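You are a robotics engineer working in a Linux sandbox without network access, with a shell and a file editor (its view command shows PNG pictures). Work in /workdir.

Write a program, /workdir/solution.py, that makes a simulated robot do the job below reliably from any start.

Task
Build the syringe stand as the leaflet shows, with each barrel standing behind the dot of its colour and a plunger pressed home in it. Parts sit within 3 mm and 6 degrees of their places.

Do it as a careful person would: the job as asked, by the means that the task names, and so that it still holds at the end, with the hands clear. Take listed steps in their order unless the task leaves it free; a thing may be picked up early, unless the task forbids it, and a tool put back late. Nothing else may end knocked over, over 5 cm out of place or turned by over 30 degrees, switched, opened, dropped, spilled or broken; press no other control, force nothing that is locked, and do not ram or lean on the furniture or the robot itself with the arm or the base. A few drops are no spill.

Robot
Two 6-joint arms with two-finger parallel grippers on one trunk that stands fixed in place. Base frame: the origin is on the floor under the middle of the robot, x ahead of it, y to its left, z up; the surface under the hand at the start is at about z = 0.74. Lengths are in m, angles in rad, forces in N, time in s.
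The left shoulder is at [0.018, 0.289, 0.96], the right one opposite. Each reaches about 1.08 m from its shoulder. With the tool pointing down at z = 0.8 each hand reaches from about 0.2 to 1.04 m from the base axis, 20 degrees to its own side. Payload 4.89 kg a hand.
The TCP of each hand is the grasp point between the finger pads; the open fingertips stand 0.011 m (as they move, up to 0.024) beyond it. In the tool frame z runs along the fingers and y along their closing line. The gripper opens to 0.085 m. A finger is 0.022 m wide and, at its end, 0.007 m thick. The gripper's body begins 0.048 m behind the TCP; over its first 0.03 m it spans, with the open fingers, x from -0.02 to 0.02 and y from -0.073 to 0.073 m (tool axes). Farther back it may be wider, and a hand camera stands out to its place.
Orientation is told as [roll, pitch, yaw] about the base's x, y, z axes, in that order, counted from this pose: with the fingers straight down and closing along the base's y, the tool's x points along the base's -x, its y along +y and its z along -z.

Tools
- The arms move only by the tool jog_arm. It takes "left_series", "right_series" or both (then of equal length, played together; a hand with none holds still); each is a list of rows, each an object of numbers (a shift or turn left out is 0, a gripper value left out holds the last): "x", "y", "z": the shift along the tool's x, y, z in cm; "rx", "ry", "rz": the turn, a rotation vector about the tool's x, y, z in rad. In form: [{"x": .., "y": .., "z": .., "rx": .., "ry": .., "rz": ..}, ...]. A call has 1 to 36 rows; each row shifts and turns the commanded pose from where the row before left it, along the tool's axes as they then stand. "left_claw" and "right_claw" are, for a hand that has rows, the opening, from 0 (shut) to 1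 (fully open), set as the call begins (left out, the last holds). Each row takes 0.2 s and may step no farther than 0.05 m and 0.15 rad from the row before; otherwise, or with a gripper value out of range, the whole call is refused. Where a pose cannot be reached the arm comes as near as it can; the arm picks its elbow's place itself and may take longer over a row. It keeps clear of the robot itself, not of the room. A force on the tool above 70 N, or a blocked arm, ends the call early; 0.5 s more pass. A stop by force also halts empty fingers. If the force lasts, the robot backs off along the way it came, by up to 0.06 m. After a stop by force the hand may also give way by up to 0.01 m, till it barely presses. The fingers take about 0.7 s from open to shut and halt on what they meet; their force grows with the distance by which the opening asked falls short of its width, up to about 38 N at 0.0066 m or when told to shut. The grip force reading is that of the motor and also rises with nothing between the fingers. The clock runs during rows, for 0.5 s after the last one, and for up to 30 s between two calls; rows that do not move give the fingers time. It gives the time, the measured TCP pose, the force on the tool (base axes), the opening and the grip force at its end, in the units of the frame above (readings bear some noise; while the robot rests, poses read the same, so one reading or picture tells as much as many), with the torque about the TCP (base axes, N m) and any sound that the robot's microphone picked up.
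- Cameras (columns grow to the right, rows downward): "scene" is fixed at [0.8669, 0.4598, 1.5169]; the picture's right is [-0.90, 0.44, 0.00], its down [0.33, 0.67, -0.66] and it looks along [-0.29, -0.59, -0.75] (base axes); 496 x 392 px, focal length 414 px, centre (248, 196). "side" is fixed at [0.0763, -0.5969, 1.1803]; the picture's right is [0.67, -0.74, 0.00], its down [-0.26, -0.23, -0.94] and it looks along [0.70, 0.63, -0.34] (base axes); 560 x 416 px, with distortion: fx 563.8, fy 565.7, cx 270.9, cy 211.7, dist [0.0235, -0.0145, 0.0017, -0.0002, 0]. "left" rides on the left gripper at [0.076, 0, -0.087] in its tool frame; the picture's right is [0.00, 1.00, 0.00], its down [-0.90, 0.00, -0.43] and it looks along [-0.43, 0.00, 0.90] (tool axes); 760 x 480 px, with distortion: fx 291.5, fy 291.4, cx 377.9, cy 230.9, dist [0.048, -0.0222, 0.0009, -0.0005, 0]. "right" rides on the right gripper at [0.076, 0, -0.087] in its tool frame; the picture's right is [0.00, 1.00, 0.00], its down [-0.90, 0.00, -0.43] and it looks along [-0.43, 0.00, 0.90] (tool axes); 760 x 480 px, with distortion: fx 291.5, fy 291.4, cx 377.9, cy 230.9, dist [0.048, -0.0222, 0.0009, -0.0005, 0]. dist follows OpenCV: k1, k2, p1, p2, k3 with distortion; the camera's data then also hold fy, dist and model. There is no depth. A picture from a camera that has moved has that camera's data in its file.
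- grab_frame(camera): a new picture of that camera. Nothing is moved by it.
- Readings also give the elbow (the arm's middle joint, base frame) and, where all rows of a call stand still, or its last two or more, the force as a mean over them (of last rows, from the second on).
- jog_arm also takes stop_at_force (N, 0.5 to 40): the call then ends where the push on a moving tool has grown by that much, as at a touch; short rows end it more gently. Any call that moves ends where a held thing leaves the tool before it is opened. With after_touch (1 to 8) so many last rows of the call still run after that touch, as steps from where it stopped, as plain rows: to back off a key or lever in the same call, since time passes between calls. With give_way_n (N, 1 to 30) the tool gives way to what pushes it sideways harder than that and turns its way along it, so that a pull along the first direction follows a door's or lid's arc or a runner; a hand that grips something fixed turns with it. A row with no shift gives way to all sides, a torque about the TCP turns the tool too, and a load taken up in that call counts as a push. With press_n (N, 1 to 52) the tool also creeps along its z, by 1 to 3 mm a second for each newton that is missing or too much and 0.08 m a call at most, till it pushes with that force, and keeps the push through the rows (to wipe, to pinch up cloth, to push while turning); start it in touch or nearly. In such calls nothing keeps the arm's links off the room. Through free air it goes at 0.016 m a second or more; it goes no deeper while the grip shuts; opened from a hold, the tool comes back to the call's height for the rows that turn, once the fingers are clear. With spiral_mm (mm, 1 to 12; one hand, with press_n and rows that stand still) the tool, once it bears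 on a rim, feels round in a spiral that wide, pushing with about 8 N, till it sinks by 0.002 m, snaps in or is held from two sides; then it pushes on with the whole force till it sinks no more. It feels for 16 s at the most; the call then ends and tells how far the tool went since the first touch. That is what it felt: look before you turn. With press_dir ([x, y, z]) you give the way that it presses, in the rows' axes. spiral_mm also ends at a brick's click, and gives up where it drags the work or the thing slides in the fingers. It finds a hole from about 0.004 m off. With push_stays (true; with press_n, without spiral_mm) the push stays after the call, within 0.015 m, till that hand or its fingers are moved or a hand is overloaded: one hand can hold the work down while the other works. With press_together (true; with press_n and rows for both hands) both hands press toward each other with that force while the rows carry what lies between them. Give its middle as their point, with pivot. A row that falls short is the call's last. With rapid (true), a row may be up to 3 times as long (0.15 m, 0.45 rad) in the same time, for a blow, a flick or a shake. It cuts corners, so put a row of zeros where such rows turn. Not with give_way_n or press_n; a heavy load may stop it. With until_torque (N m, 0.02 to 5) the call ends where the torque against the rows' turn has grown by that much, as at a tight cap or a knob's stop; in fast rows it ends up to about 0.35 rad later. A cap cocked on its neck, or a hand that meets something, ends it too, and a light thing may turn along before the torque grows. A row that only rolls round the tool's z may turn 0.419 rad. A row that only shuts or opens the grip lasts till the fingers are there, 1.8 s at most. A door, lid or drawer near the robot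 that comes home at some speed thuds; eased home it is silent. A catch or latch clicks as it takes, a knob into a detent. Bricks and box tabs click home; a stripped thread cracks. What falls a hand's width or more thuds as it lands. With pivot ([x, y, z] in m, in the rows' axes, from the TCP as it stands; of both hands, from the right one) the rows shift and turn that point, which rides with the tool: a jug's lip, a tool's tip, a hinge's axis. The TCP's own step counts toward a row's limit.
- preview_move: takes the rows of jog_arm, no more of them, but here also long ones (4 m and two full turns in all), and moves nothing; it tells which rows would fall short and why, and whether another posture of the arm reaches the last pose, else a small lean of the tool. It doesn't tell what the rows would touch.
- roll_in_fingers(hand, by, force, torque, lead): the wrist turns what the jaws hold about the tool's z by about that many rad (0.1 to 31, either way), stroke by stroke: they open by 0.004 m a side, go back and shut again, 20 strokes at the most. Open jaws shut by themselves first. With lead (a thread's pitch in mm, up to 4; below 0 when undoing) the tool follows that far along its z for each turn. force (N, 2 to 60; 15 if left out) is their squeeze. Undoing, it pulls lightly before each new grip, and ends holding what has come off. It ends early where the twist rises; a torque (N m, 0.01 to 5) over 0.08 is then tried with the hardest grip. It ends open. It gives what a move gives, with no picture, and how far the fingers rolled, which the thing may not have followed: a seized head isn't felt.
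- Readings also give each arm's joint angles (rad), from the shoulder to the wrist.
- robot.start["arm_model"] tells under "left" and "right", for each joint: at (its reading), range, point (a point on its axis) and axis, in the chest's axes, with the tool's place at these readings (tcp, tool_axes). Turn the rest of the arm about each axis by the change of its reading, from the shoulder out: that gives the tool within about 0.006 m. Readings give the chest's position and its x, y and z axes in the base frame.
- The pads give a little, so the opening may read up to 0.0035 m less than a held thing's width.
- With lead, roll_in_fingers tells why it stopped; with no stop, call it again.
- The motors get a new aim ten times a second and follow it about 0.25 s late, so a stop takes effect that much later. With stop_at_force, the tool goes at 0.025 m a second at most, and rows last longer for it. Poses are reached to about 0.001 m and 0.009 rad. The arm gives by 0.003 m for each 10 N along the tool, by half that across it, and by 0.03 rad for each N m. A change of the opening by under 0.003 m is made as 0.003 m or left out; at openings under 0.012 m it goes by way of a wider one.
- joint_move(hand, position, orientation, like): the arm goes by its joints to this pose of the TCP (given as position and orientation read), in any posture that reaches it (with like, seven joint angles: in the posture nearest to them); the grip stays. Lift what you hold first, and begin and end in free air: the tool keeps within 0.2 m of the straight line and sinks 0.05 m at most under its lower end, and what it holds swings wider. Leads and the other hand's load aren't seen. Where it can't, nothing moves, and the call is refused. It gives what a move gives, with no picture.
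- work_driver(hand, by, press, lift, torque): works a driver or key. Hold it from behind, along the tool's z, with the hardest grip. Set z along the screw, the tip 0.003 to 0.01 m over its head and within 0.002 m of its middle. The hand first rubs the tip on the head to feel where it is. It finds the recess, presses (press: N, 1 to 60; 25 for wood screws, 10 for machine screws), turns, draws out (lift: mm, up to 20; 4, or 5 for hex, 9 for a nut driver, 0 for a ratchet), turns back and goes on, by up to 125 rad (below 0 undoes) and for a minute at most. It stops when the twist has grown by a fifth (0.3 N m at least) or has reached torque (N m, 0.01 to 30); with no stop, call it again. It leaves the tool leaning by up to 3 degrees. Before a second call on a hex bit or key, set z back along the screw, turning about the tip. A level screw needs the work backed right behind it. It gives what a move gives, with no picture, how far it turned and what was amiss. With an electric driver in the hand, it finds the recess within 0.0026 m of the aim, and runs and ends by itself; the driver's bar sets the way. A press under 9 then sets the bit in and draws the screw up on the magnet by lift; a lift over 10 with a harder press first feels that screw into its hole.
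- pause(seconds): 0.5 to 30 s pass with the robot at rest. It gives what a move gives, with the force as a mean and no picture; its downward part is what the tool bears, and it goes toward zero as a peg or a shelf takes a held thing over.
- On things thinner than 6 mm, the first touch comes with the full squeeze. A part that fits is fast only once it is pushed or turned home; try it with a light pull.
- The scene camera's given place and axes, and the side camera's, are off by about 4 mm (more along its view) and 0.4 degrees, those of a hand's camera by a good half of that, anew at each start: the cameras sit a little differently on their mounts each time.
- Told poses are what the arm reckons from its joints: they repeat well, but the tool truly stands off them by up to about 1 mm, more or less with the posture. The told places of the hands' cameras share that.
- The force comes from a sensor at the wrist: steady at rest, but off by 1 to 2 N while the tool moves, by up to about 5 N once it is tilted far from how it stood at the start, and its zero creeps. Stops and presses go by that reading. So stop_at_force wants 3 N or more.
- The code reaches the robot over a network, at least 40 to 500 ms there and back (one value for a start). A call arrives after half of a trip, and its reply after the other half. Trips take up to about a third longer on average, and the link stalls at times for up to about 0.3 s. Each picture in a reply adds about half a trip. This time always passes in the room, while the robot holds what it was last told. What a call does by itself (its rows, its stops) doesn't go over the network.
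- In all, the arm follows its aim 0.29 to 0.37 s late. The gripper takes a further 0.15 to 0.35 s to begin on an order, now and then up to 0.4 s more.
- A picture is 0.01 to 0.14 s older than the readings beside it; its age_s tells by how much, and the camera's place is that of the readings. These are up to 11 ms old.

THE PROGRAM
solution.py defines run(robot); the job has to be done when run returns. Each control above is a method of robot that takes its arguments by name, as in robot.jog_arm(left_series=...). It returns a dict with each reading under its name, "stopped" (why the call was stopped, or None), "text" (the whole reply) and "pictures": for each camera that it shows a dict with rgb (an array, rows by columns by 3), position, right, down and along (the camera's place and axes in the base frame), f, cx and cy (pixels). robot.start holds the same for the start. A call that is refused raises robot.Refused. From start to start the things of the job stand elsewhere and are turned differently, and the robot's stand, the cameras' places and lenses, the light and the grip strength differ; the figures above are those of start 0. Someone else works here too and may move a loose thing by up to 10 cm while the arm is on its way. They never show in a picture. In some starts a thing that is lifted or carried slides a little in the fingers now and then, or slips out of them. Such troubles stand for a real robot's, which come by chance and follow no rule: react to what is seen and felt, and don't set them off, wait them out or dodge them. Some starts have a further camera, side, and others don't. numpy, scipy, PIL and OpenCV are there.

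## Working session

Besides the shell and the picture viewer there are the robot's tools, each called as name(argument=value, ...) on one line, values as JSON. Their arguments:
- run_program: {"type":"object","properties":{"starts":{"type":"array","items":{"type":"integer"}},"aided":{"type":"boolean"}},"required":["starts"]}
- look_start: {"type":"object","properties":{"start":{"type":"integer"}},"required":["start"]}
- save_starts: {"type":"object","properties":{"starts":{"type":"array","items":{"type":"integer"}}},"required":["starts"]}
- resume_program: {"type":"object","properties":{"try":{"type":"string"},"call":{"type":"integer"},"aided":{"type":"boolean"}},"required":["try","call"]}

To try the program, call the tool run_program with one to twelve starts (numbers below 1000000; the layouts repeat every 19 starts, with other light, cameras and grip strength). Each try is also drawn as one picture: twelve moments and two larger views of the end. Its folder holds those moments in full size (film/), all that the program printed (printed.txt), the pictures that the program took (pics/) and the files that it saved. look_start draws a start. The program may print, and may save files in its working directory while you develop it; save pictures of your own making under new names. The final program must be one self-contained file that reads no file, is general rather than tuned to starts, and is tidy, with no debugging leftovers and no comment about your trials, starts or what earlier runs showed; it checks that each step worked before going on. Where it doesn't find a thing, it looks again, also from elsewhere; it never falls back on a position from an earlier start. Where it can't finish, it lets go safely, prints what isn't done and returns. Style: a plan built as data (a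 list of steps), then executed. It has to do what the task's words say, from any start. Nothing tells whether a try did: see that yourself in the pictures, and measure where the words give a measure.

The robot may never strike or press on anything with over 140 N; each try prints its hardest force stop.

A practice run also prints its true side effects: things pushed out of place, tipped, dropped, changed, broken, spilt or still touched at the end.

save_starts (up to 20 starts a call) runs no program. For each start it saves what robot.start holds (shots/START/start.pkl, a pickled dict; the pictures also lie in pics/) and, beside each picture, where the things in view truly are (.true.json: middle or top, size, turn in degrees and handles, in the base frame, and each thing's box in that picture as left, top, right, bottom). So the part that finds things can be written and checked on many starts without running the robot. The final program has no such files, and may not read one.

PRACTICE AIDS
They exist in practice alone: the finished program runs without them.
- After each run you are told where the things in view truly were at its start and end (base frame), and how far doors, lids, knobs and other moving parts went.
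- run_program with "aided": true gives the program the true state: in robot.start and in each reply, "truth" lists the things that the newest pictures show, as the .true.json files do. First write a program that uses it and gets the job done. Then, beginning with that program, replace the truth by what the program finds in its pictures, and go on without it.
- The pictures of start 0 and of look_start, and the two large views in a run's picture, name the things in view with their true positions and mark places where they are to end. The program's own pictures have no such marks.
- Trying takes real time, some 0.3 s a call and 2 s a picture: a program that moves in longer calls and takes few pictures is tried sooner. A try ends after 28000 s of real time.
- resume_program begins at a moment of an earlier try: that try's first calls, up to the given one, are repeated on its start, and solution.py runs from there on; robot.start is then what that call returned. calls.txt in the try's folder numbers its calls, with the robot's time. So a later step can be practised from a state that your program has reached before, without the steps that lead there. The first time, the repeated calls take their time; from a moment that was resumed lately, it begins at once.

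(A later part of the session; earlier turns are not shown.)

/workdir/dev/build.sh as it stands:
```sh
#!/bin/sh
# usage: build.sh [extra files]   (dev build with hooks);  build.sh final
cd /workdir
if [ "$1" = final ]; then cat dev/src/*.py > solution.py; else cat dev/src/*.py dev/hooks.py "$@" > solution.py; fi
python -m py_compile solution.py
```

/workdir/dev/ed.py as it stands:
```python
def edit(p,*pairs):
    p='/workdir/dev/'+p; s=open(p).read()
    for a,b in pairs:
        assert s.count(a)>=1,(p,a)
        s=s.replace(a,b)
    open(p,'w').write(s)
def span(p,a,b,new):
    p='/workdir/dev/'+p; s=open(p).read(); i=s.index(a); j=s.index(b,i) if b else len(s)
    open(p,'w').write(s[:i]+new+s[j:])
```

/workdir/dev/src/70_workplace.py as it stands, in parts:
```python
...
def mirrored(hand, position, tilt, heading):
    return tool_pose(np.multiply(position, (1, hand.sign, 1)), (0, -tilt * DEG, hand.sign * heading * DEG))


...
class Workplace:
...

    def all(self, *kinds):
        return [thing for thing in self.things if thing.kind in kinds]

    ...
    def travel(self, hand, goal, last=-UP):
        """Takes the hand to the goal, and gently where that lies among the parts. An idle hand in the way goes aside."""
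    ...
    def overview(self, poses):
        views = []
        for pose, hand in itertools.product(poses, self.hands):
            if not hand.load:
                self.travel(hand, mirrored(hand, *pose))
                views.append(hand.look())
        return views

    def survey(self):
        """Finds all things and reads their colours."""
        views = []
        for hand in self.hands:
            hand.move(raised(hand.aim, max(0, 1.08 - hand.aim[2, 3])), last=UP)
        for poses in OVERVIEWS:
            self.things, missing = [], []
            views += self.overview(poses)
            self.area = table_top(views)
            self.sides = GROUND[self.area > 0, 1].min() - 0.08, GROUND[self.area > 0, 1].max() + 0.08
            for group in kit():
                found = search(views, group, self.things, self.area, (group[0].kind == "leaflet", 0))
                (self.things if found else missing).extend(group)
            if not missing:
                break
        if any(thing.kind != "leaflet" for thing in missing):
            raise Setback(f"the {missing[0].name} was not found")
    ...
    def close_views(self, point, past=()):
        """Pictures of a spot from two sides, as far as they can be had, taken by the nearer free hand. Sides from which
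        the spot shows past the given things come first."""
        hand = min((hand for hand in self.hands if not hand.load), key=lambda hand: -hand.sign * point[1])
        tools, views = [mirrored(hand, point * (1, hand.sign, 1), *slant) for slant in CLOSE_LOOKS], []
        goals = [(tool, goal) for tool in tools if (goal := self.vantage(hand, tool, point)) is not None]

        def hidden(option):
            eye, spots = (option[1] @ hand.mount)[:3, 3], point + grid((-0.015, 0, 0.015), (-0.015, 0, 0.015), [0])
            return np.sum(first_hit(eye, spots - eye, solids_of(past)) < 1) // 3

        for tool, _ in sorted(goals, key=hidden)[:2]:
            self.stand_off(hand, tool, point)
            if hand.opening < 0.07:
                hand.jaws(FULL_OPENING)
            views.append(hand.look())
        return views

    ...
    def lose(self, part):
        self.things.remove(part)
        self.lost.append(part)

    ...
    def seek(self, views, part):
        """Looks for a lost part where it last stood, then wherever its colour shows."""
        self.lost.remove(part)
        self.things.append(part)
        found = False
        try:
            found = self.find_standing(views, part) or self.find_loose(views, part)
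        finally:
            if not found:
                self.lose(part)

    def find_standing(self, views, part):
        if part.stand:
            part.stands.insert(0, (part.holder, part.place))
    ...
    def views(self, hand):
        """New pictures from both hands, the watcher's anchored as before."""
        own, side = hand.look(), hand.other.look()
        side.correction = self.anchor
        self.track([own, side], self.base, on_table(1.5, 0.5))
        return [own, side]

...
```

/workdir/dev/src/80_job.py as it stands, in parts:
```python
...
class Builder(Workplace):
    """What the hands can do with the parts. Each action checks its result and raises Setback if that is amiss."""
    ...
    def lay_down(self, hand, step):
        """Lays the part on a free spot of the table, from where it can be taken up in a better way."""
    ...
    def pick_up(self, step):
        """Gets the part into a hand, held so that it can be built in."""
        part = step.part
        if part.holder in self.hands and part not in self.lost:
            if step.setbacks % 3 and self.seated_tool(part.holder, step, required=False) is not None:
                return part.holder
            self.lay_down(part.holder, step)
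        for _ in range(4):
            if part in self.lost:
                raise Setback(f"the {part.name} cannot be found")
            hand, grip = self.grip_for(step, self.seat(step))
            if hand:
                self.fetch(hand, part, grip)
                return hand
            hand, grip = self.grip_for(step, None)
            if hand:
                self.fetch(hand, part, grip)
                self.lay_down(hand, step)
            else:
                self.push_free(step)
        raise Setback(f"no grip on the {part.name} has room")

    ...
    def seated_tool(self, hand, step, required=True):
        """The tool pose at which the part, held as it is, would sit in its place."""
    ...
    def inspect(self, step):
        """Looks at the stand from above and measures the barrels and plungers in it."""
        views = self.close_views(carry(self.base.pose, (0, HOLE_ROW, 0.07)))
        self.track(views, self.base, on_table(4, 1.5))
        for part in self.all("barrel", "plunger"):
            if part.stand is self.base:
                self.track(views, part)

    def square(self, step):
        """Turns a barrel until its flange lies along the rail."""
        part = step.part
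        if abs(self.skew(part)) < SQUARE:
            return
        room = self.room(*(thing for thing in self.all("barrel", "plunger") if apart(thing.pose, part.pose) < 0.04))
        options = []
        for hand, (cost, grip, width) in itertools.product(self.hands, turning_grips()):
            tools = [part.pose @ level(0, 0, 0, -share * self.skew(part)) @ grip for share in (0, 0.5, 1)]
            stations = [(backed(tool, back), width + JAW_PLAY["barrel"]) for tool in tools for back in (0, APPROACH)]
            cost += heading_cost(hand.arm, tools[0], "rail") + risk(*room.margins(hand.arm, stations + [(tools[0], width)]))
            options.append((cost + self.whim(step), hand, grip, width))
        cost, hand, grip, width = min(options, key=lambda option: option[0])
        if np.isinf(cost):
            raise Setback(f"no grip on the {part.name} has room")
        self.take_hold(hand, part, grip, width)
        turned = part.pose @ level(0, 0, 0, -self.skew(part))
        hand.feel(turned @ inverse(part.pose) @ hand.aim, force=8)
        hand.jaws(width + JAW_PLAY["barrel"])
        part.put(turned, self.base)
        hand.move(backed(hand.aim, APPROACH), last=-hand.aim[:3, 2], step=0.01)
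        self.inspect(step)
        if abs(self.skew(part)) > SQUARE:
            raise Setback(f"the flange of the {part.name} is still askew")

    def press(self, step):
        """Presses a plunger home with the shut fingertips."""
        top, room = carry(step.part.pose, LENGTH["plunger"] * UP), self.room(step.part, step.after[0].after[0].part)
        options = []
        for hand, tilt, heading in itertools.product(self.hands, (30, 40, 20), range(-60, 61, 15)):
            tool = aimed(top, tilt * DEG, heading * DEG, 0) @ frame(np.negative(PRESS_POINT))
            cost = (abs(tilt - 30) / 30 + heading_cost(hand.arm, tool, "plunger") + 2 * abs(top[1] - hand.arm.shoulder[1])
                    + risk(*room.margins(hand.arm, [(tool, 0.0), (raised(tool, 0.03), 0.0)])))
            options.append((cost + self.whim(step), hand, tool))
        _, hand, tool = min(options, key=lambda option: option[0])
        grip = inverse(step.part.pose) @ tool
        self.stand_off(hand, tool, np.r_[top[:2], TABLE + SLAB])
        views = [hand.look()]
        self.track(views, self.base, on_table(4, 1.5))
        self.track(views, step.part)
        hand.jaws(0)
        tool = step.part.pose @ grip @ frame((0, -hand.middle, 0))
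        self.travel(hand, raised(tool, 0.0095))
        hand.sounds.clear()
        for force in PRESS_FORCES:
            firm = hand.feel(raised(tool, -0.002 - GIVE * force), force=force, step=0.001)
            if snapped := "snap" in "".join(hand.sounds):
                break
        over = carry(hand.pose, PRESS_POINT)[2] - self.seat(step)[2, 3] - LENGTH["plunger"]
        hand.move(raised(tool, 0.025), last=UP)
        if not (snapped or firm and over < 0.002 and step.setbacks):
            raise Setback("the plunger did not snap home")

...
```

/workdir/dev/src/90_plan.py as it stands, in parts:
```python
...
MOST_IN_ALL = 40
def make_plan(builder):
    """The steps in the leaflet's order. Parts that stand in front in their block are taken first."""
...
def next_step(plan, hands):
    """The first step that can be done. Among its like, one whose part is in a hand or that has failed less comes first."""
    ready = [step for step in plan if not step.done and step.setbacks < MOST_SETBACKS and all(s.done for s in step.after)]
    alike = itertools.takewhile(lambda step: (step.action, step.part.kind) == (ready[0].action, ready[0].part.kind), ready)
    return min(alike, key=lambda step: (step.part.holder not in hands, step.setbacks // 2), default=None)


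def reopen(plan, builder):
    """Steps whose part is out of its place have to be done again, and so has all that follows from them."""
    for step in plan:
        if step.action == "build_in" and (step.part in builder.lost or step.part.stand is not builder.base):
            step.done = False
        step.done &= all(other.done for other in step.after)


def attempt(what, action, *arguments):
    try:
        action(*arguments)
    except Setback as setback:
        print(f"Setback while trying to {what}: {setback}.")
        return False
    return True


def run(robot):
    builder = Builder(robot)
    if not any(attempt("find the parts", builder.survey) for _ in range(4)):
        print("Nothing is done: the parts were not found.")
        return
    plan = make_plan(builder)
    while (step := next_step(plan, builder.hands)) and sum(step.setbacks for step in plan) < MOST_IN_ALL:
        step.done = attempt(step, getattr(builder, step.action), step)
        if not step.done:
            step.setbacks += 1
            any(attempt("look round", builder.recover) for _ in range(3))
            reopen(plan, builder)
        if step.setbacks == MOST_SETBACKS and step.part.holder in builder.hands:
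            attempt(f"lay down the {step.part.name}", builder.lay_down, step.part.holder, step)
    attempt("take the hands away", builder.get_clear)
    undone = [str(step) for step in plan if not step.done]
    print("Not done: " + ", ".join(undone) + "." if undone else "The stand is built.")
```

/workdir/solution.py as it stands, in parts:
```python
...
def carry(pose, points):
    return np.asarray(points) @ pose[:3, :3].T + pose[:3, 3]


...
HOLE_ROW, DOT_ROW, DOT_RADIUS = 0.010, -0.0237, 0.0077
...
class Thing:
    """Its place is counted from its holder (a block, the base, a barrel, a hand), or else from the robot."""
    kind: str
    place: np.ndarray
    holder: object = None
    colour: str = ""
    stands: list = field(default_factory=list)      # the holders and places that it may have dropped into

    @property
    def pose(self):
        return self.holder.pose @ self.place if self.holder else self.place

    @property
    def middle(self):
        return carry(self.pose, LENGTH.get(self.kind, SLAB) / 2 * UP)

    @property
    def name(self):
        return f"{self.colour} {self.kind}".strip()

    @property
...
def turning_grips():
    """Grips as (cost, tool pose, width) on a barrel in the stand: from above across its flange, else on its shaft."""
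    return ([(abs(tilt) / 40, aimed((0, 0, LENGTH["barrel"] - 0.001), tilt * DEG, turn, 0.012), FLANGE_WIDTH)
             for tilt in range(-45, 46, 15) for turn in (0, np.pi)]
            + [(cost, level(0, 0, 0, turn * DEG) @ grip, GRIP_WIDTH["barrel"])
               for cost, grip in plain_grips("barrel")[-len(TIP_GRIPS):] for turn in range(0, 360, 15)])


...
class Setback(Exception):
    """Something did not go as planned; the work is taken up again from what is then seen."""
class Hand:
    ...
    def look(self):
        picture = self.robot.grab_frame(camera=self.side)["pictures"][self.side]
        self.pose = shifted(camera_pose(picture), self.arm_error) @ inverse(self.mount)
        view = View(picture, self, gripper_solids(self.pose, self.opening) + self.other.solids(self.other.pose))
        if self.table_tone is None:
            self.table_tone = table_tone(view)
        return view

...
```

```bash
cd /workdir/dev && cp -r src src_028 && python - <<'EOF'
from ed import *
span('src/80_job.py','        if part.holder in self.hands and part not in self.lost:\n            if step.setbacks % 3','        for _ in range(4):\n            if part in self.lost',
'''        for hand in self.hands:
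            if hand.load is part and step.setbacks % 3 and self.seated_tool(hand, step, required=False) is not None:
                return hand
            if hand.load:
                self.lay_down(hand, step)
''')
edit('src/80_job.py',
("itertools.product(self.hands, turning_grips())","itertools.product(self.free_hands, turning_grips())"),
("itertools.product(self.hands, (30, 40, 20)","itertools.product(self.free_hands, (30, 40, 20)"),
("""        self.lose(part)
        self.seek(self.close_views(part.middle), part)
""","""        self.lose(part)
        if views := self.close_views(part.middle):
            self.seek(views, part)
"""),
("""        views = self.close_views(carry(self.base.pose, (0, HOLE_ROW, 0.07)))
""","""        views = self.close_views(carry(self.base.pose, (0, HOLE_ROW, 0.07)))
        if not views:
            raise Setback("no hand has a place to look from")
"""))
edit('src/70_workplace.py',
("""    def all(self, *kinds):""","""    @property
    def free_hands(self):
        return [hand for hand in self.hands if not hand.load]

    def all(self, *kinds):"""),
("""        for pose, hand in itertools.product(poses, self.hands):
            if not hand.load:
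                self.travel(hand, mirrored(hand, *pose))
                views.append(hand.look())
""","""        for pose, hand in itertools.product(poses, self.free_hands):
            self.travel(hand, mirrored(hand, *pose))
            views.append(hand.look())
"""),
("min((hand for hand in self.hands if not hand.load), key=","min(self.free_hands, key="))
span('src/90_plan.py','def attempt(',None,
'''def attempt(what, action, *arguments):
    """Tells whether the action worked. A fit that breaks down on a useless picture is a setback like any other."""
    try:
        action(*arguments)
    except (Setback, ValueError) as setback:
        print(f"Setback while trying to {what}: {setback}.")
        return False
    return True


def execute(plan, builder):
    """Does the steps; after a setback it looks round and takes up whatever is not done."""
    while (step := next_step(plan, builder.hands)) and sum(step.setbacks for step in plan) < MOST_IN_ALL:
        step.done = attempt(step, getattr(builder, step.action), step)
        if not step.done:
            step.setbacks += 1
            any(attempt("look round", builder.recover) for _ in range(3))
            reopen(plan, builder)
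    for step in plan:
        if step.part.holder in builder.hands:
            attempt(f"lay down the {step.part.name}", builder.lay_down, step.part.holder, step)


def run(robot):
    builder = Builder(robot)
    if not any(attempt("find the parts", builder.survey) for _ in range(4)):
        print("Nothing is done: the parts were not found.")
        return
    plan = make_plan(builder)
    execute(plan, builder)
    attempt("take the hands away", builder.get_clear)
    undone = dict.fromkeys(str(step) for step in plan if not step.done)
    print("Not done: " + ", ".join(undone) + "." if undone else "The stand is built.")
''')
EOF
cd .. && dev/build.sh final; wc -l solution.py; awk 'length>120' solution.py | wc -l; python -c "import pyflakes" ; python -c "import black"; python - <<'EOF'
import ast,re,collections
src=open('/workdir/solution.py').read(); t=ast.parse(src)
names=collections.Counter(re.findall(r'[A-Za-z_]\w*',src))
defs=[n.name for n in ast.walk(t) if isinstance(n,(ast.FunctionDef,ast.ClassDef))]+[x.id for n in t.body if isinstance(n,ast.Assign) for tg in n.targets for x in ast.walk(tg) if isinstance(x,ast.Name)]
print('unused:',[d for d in defs if names[d]<2])
for f in ast.walk(t):
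    if isinstance(f,ast.FunctionDef):
        st={x.id for x in ast.walk(f) if isinstance(x,ast.Name) and isinstance(x.ctx,ast.Store)}|{a.arg for a in f.args.args}
        ld={x.id for x in ast.walk(f) if isinstance(x,ast.Name) and isinstance(x.ctx,ast.Load)}
        u=st-ld-{'_','self'}
        if u: print(f.name,u)
        sh=st&set(defs)&{n.name for n in t.body if isinstance(n,ast.FunctionDef)}
        if sh: print('  shadows',f.name,sh)
EOF
grep -n '.\{121,\}' dev/src/*.py | sed 's/dev.src.//' 
```

```text
2044 solution.py
53
unused: ['run', '__str__']
  shadows skin {'grid'}
  shadows rod_gap {'along'}
  shadows first_hit {'along'}
  shadows edge_samples {'along'}
  shadows face_template {'along'}
  shadows posture {'line'}
  shadows build_in {'attempt'}
  shadows line_up {'attempt'}
  shadows insert {'attempt'}
inspect {'step'}
30_planning.py:32:        gap = min(min(z - TABLE, y - self.sides[0], self.sides[1] - y) - radius for *ends, radius in links for _, y, z in ends)
30_planning.py:35:        own = [(np.linspace(start, end, 8), radius) for start, end, radius in links + [(pose[:3, 3], links[0][0], 0.07)]]
30_planning.py:96:                    aimed((0, 0, share * LENGTH[kind]), tilt * DEG, 0, ahead + 0.0001 * abs(tilt - 90)) @ level(0, 0, 0, flip))
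30_planning.py:97:                   for tilt in (90, 70, 110, 50, 130) for share in (0.35, 0.5, 0.65, 0.8) for ahead in (0.018, 0.021) for flip in (0, np.pi)),
30_planning.py:169:    return (0.3 if kind == "rail" else 0.8) * twist ** 2 + 60 * crossing ** 2 + 4 * (twist > (150 if kind == "rail" else 95) * DEG)
30_planning.py:196:    """The few level shifts that give a lying part most room, each with a cost. Sideways it may roll, so that is kept short."""
30_planning.py:224:            price = cost + 30 * abs(aside) + np.hypot(roll, tilt) / 30 + 0.3 * (turn % 90 > 0) + heading_cost(hand.arm, tool, "rail")
30_planning.py:230:            best = min(best, (cost + risk(*room.margins(hand.arm, stations)), hand, tool, stroke), key=lambda option: option[0])
40_camera.py:93:        rays = np.dstack([(pixels - self.centre) / self.focal, np.ones(pixels.shape[:2])]).reshape(-1, 3) @ self.pose[:3, :3].T
45_fit.py:45:                turn = np.arctan2(local_eye[1], local_eye[0]) + side * np.arccos(min(1, radius / np.hypot(*local_eye[:2])))
45_fit.py:110:            merit = cv2.GaussianBlur(np.float32(np.minimum(contrast / CLEAR_EDGE, 1.5)), (0, 0), 3 * scatter + 1, sigmaY=0.01)
50_search.py:1:# ---------------------------------------------------------------------------------------------------- searching by colour
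50_search.py:9:# The coloured length of a loose part: points along it, its half width, and the height of its middle in the part's frame.
50_search.py:10:SPINES = {"post": (np.linspace(-0.026, 0.026, 7), 0.009, 0.0305), "barrel": (np.linspace(-0.039, 0.039, 9), 0.0085, 0.072),
50_search.py:80:    scores = np.array([cv2.filter2D(ground, -1, face_template(thing.kind, yaw), borderType=cv2.BORDER_CONSTANT) for yaw in yaws])
50_search.py:85:            poses.append(level(*GROUND[row, column], TABLE, yaw) @ frame((0, -width / 2 * (thing.kind == "leaflet"), 0)))
50_search.py:112:        return (points[..., 2].min(axis=1) > TABLE + 0.003) * look_up(area, (points.mean(axis=1)[:, :2] - GROUND[0, 0]) / CELL) * propped
50_search.py:119:        ends = colour([middles[:, None] + np.outer((-1, 1), spine[-1] + BEYOND[part.kind]) * directions[:, None]] * len(views))
50_search.py:162:        rests = low > -0.006 and (low < 0.003 and not inclined or any(touch(part, other) for other in scene if other is not part))
50_search.py:227:    dots = [carry(base.pose, grid((x - 0.002, x + 0.002), (DOT_ROW - 0.002, DOT_ROW + 0.002), [SLAB])) for x in BARREL_HOLES]
60_hand.py:22:        return tool_pose(self.arm_error + self.readings[self.side + "_position"], self.readings[self.side + "_orientation"])
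60_hand.py:66:                             [*map(float, step[:3, 3] * 100), *map(float, Rotation.from_matrix(step[:3, :3]).as_rotvec())]))
60_hand.py:75:            self.aim = self.pose if "measured one" in stopped else nearest_on_way(way, self.pose) if stopped else way[-1]
70_workplace.py:62:            return min(room.gap(pose, hand.opening, hand.load_solids), room.arm_gap(pose, links)) if spare > 0.003 else -1
70_workplace.py:71:        ways += [[way[0], shifted(between(*way[:2], apart(*way[:2]) / 2 + 1e-4, 9)[0], (0, hand.sign * out, 0)), *way[1:]]
70_workplace.py:87:        """Takes the hand to the goal, and gently where that lies among the parts. An idle hand in the way goes aside."""
70_workplace.py:153:        colours, _ = best_match(np.array([[shows(views, barrel, self.things, c) for c in COLOURS] for barrel in barrels]))
70_workplace.py:180:        if min(fit([view], [self.base], self.things, self.base.pose, on_table(0.3, 0.1) / 3, strict=True) for view in views) < 0.35:
70_workplace.py:246:        """Looks for what has been moved or dropped; if need be from other places too, and behind the base and the blocks."""
70_workplace.py:265:                or search(views, group, [other for other in self.things if other not in group], near, thing.pose[:2, 1]))
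70_workplace.py:290:        area = cv2.erode(self.area, np.ones((13, 13))) * np.maximum(*(within(1.06, hand.arm.shoulder) for hand in self.hands))
70_workplace.py:301:                wanted = contrast > 0.15 and (area * within(0.01, spot)).any() and max(entry[0] for entry in found) < 0.62
70_workplace.py:314:        room = self.room(hand.load, rods=[rod for pose in (hand.aim, tool, raised(tool, 0.09), self.lifted_clear(hand, tool))
70_workplace.py:317:        sights = [carry(seat, grid([0], [0], spaced(0.04, 0.16, 0.01))), carry(self.base.pose, patches("base") + 0.002 * UP)]
70_workplace.py:325:            return 1.5 * np.cos(np.arctan2(gaze[1], gaze[0]) - tool_angles(tool)[2]) ** 2 + hidden + 4 * np.linalg.norm(point - eye)
70_workplace.py:373:                merit = fit(views, [part], self.things, pivot, spread / 2, strict=True) ** 2 * shows(views, part, self.things) ** 0.5
70_workplace.py:386:    tool = tool_pose((0, 0, 0), (0, 10 * DEG - np.arctan2(np.hypot(*sight[:2]), -sight[2]), np.arctan2(sight[1], sight[0])))
80_job.py:72:    # ------------------------------------------------------------------------------------------------ taking and leaving
80_job.py:88:        blocked = hand.feel(backed(tool, APPROACH - 0.005), tool, force=8) and apart(hand.pose, tool) > (0.004 if part.stand else 0.007)
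80_job.py:97:            raise Setback(f"the fingers {'met something on their way to' if blocked else 'did not close on'} the {part.name}")
80_job.py:129:                options.append((cost + 4 * max(0.7, np.linalg.norm(tool[:3, 3] - hand.arm.shoulder)) + self.whim(step), tool))
80_job.py:138:        tool = next((tool for tool in tools[:12] if choose_grip(self.hands, room, lying(tool), self.seat(step))[0]), tools[0])
80_job.py:235:            step.part.stands.append(self.settled(step, shifted(tool @ step.part.place, (hole - step.hole) * self.base.pose[:3, 0])))
80_job.py:247:            if attempt and apart(hover, hand.pose) < 0.003 and turn_between(hover, hand.pose) < 0.6 * (1 + attempt) * DEG:
80_job.py:274:        holder, place = self.settled(step, self.mouth(step) @ level(0, 0, 0, yaw_of(part.pose) - yaw_of(self.base.pose)))
80_job.py:303:            cost += heading_cost(hand.arm, tools[0], "rail") + risk(*room.margins(hand.arm, stations + [(tools[0], width)]))
80_job.py:324:            cost = (abs(tilt - 30) / 30 + heading_cost(hand.arm, tool, "plunger") + 2 * abs(top[1] - hand.arm.shoulder[1])
90_plan.py:16:    barrels = {builder.holes[barrel.colour]: Step("build_in", barrel, builder.holes[barrel.colour], (rail,)) for barrel in barrels}
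90_plan.py:22:        return [Step("inspect", builder.base, after=(rail,))] + [Step("square", s.part, s.hole, (s,)) for s in barrels.values()]
90_plan.py:24:    return [*posts, rail, *barrels.values(), *truing(), *plungers, *(Step("press", s.part, s.hole, (s,)) for s in plungers), *truing()]
90_plan.py:28:    """The first step that can be done. Among its like, one whose part is in a hand or that has failed less comes first."""
90_plan.py:29:    ready = [step for step in plan if not step.done and step.setbacks < MOST_SETBACKS and all(s.done for s in step.after)]
90_plan.py:30:    alike = itertools.takewhile(lambda step: (step.action, step.part.kind) == (ready[0].action, ready[0].part.kind), ready)Traceback (most recent call last):
  File "<string>", line 1, in <module>
    import pyflakes
ModuleNotFoundError: No module named 'pyflakes'
Traceback (most recent call last):
  File "<string>", line 1, in <module>
    import black
ModuleNotFoundError: No module named 'black'
```

```bash
cd /workdir; ls; ls dev dev/src; wc -l dev/src/*.py solution.py; grep -n '.\{121,\}' dev/src/*.py | cut -c1-260
```

```text
__pycache__
dev
pics
runs
shots
solution.py
start0
view
dev:
aided_job.py
build.sh
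data.py
drops.py
e1.py
e2.py
e3.py
e4.py
e5.py
e6.py
ecommon.py
ed.py
forcedrag.py
geo.py
hooks.py
lg.sh
lib0.py
load.py
shots.py
show.py
src
src_028
t_bore.py
t_cal.py
t_col.py
t_dim.py
t_hand.py
t_lay.py
t_load.py
t_loose.py
t_over.py
t_plan.py
t_res.py
t_search.py
t_seek.py
t_stand.py
t_track.py
t_x.py
truth.py
x1.py
x2.py
x3.py
xcommon.py

dev/src:
10_geometry.py
20_shapes.py
30_planning.py
40_camera.py
45_fit.py
50_search.py
60_hand.py
70_workplace.py
80_job.py
90_plan.py
   108 dev/src/10_geometry.py
   257 dev/src/20_shapes.py
   233 dev/src/30_planning.py
   110 dev/src/40_camera.py
   131 dev/src/45_fit.py
   257 dev/src/50_search.py
   121 dev/src/60_hand.py
   389 dev/src/70_workplace.py
   364 dev/src/80_job.py
    74 dev/src/90_plan.py
  2044 solution.py
  4088 total
dev/src/30_planning.py:32:        gap = min(min(z - TABLE, y - self.sides[0], self.sides[1] - y) - radius for *ends, radius in links for _, y, z in ends)
dev/src/30_planning.py:35:        own = [(np.linspace(start, end, 8), radius) for start, end, radius in links + [(pose[:3, 3], links[0][0], 0.07)]]
dev/src/30_planning.py:96:                    aimed((0, 0, share * LENGTH[kind]), tilt * DEG, 0, ahead + 0.0001 * abs(tilt - 90)) @ level(0, 0, 0, flip))
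dev/src/30_planning.py:97:                   for tilt in (90, 70, 110, 50, 130) for share in (0.35, 0.5, 0.65, 0.8) for ahead in (0.018, 0.021) for flip in (0, np.pi)),
dev/src/30_planning.py:169:    return (0.3 if kind == "rail" else 0.8) * twist ** 2 + 60 * crossing ** 2 + 4 * (twist > (150 if kind == "rail" else 95) * DEG)
dev/src/30_planning.py:196:    """The few level shifts that give a lying part most room, each with a cost. Sideways it may roll, so that is kept short."""
dev/src/30_planning.py:224:            price = cost + 30 * abs(aside) + np.hypot(roll, tilt) / 30 + 0.3 * (turn % 90 > 0) + heading_cost(hand.arm, tool, "rail")
dev/src/30_planning.py:230:            best = min(best, (cost + risk(*room.margins(hand.arm, stations)), hand, tool, stroke), key=lambda option: option[0])
dev/src/40_camera.py:93:        rays = np.dstack([(pixels - self.centre) / self.focal, np.ones(pixels.shape[:2])]).reshape(-1, 3) @ self.pose[:3, :3].T
dev/src/45_fit.py:45:                turn = np.arctan2(local_eye[1], local_eye[0]) + side * np.arccos(min(1, radius / np.hypot(*local_eye[:2])))
dev/src/45_fit.py:110:            merit = cv2.GaussianBlur(np.float32(np.minimum(contrast / CLEAR_EDGE, 1.5)), (0, 0), 3 * scatter + 1, sigmaY=0.01)
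dev/src/50_search.py:1:# ---------------------------------------------------------------------------------------------------- searching by colour
dev/src/50_search.py:9:# The coloured length of a loose part: points along it, its half width, and the height of its middle in the part's frame.
dev/src/50_search.py:10:SPINES = {"post": (np.linspace(-0.026, 0.026, 7), 0.009, 0.0305), "barrel": (np.linspace(-0.039, 0.039, 9), 0.0085, 0.072),
dev/src/50_search.py:80:    scores = np.array([cv2.filter2D(ground, -1, face_template(thing.kind, yaw), borderType=cv2.BORDER_CONSTANT) for yaw in yaws])
dev/src/50_search.py:85:            poses.append(level(*GROUND[row, column], TABLE, yaw) @ frame((0, -width / 2 * (thing.kind == "leaflet"), 0)))
dev/src/50_search.py:112:        return (points[..., 2].min(axis=1) > TABLE + 0.003) * look_up(area, (points.mean(axis=1)[:, :2] - GROUND[0, 0]) / CELL) * propped
dev/src/50_search.py:119:        ends = colour([middles[:, None] + np.outer((-1, 1), spine[-1] + BEYOND[part.kind]) * directions[:, None]] * len(views))
dev/src/50_search.py:162:        rests = low > -0.006 and (low < 0.003 and not inclined or any(touch(part, other) for other in scene if other is not part))
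dev/src/50_search.py:227:    dots = [carry(base.pose, grid((x - 0.002, x + 0.002), (DOT_ROW - 0.002, DOT_ROW + 0.002), [SLAB])) for x in BARREL_HOLES]
dev/src/60_hand.py:22:        return tool_pose(self.arm_error + self.readings[self.side + "_position"], self.readings[self.side + "_orientation"])
dev/src/60_hand.py:66:                             [*map(float, step[:3, 3] * 100), *map(float, Rotation.from_matrix(step[:3, :3]).as_rotvec())]))
dev/src/60_hand.py:75:            self.aim = self.pose if "measured one" in stopped else nearest_on_way(way, self.pose) if stopped else way[-1]
dev/src/70_workplace.py:62:            return min(room.gap(pose, hand.opening, hand.load_solids), room.arm_gap(pose, links)) if spare > 0.003 else -1
dev/src/70_workplace.py:71:        ways += [[way[0], shifted(between(*way[:2], apart(*way[:2]) / 2 + 1e-4, 9)[0], (0, hand.sign * out, 0)), *way[1:]]
dev/src/70_workplace.py:87:        """Takes the hand to the goal, and gently where that lies among the parts. An idle hand in the way goes aside."""
dev/src/70_workplace.py:153:        colours, _ = best_match(np.array([[shows(views, barrel, self.things, c) for c in COLOURS] for barrel in barrels]))
dev/src/70_workplace.py:180:        if min(fit([view], [self.base], self.things, self.base.pose, on_table(0.3, 0.1) / 3, strict=True) for view in views) < 0.35:
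dev/src/70_workplace.py:246:        """Looks for what has been moved or dropped; if need be from other places too, and behind the base and the blocks."""
dev/src/70_workplace.py:265:                or search(views, group, [other for other in self.things if other not in group], near, thing.pose[:2, 1]))
dev/src/70_workplace.py:290:        area = cv2.erode(self.area, np.ones((13, 13))) * np.maximum(*(within(1.06, hand.arm.shoulder) for hand in self.hands))
dev/src/70_workplace.py:301:                wanted = contrast > 0.15 and (area * within(0.01, spot)).any() and max(entry[0] for entry in found) < 0.62
dev/src/70_workplace.py:314:        room = self.room(hand.load, rods=[rod for pose in (hand.aim, tool, raised(tool, 0.09), self.lifted_clear(hand, tool))
dev/src/70_workplace.py:317:        sights = [carry(seat, grid([0], [0], spaced(0.04, 0.16, 0.01))), carry(self.base.pose, patches("base") + 0.002 * UP)]
dev/src/70_workplace.py:325:            return 1.5 * np.cos(np.arctan2(gaze[1], gaze[0]) - tool_angles(tool)[2]) ** 2 + hidden + 4 * np.linalg.norm(point - eye)
dev/src/70_workplace.py:373:                merit = fit(views, [part], self.things, pivot, spread / 2, strict=True) ** 2 * shows(views, part, self.things) ** 0.5
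dev/src/70_workplace.py:386:    tool = tool_pose((0, 0, 0), (0, 10 * DEG - np.arctan2(np.hypot(*sight[:2]), -sight[2]), np.arctan2(sight[1], sight[0])))
dev/src/80_job.py:72:    # ------------------------------------------------------------------------------------------------ taking and leaving
dev/src/80_job.py:88:        blocked = hand.feel(backed(tool, APPROACH - 0.005), tool, force=8) and apart(hand.pose, tool) > (0.004 if part.stand else 0.007)
dev/src/80_job.py:97:            raise Setback(f"the fingers {'met something on their way to' if blocked else 'did not close on'} the {part.name}")
dev/src/80_job.py:129:                options.append((cost + 4 * max(0.7, np.linalg.norm(tool[:3, 3] - hand.arm.shoulder)) + self.whim(step), tool))
dev/src/80_job.py:138:        tool = next((tool for tool in tools[:12] if choose_grip(self.hands, room, lying(tool), self.seat(step))[0]), tools[0])
dev/src/80_job.py:235:            step.part.stands.append(self.settled(step, shifted(tool @ step.part.place, (hole - step.hole) * self.base.pose[:3, 0])))
dev/src/80_job.py:247:            if attempt and apart(hover, hand.pose) < 0.003 and turn_between(hover, hand.pose) < 0.6 * (1 + attempt) * DEG:
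dev/src/80_job.py:274:        holder, place = self.settled(step, self.mouth(step) @ level(0, 0, 0, yaw_of(part.pose) - yaw_of(self.base.pose)))
dev/src/80_job.py:303:            cost += heading_cost(hand.arm, tools[0], "rail") + risk(*room.margins(hand.arm, stations + [(tools[0], width)]))
dev/src/80_job.py:324:            cost = (abs(tilt - 30) / 30 + heading_cost(hand.arm, tool, "plunger") + 2 * abs(top[1] - hand.arm.shoulder[1])
dev/src/90_plan.py:16:    barrels = {builder.holes[barrel.colour]: Step("build_in", barrel, builder.holes[barrel.colour], (rail,)) for barrel in barrels}
dev/src/90_plan.py:22:        return [Step("inspect", builder.base, after=(rail,))] + [Step("square", s.part, s.hole, (s,)) for s in barrels.values()]
dev/src/90_plan.py:24:    return [*posts, rail, *barrels.values(), *truing(), *plungers, *(Step("press", s.part, s.hole, (s,)) for s in plungers), *truing()]
dev/src/90_plan.py:28:    """The first step that can be done. Among its like, one whose part is in a hand or that has failed less comes first."""
dev/src/90_plan.py:29:    ready = [step for step in plan if not step.done and step.setbacks < MOST_SETBACKS and all(s.done for s in step.after)]
dev/src/90_plan.py:30:    alike = itertools.takewhile(lambda step: (step.action, step.part.kind) == (ready[0].action, ready[0].part.kind), ready)
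```

```bash
cd /workdir; cat dev/build.sh; cat dev/ed.py
```

```text
#!/bin/sh
# usage: build.sh [extra files]   (dev build with hooks);  build.sh final
cd /workdir
if [ "$1" = final ]; then cat dev/src/*.py > solution.py; else cat dev/src/*.py dev/hooks.py "$@" > solution.py; fi
python -m py_compile solution.py
def edit(p,*pairs):
    p='/workdir/dev/'+p; s=open(p).read()
    for a,b in pairs:
        assert s.count(a)>=1,(p,a)
        s=s.replace(a,b)
    open(p,'w').write(s)
def span(p,a,b,new):
    p='/workdir/dev/'+p; s=open(p).read(); i=s.index(a); j=s.index(b,i) if b else len(s)
    open(p,'w').write(s[:i]+new+s[j:])
```

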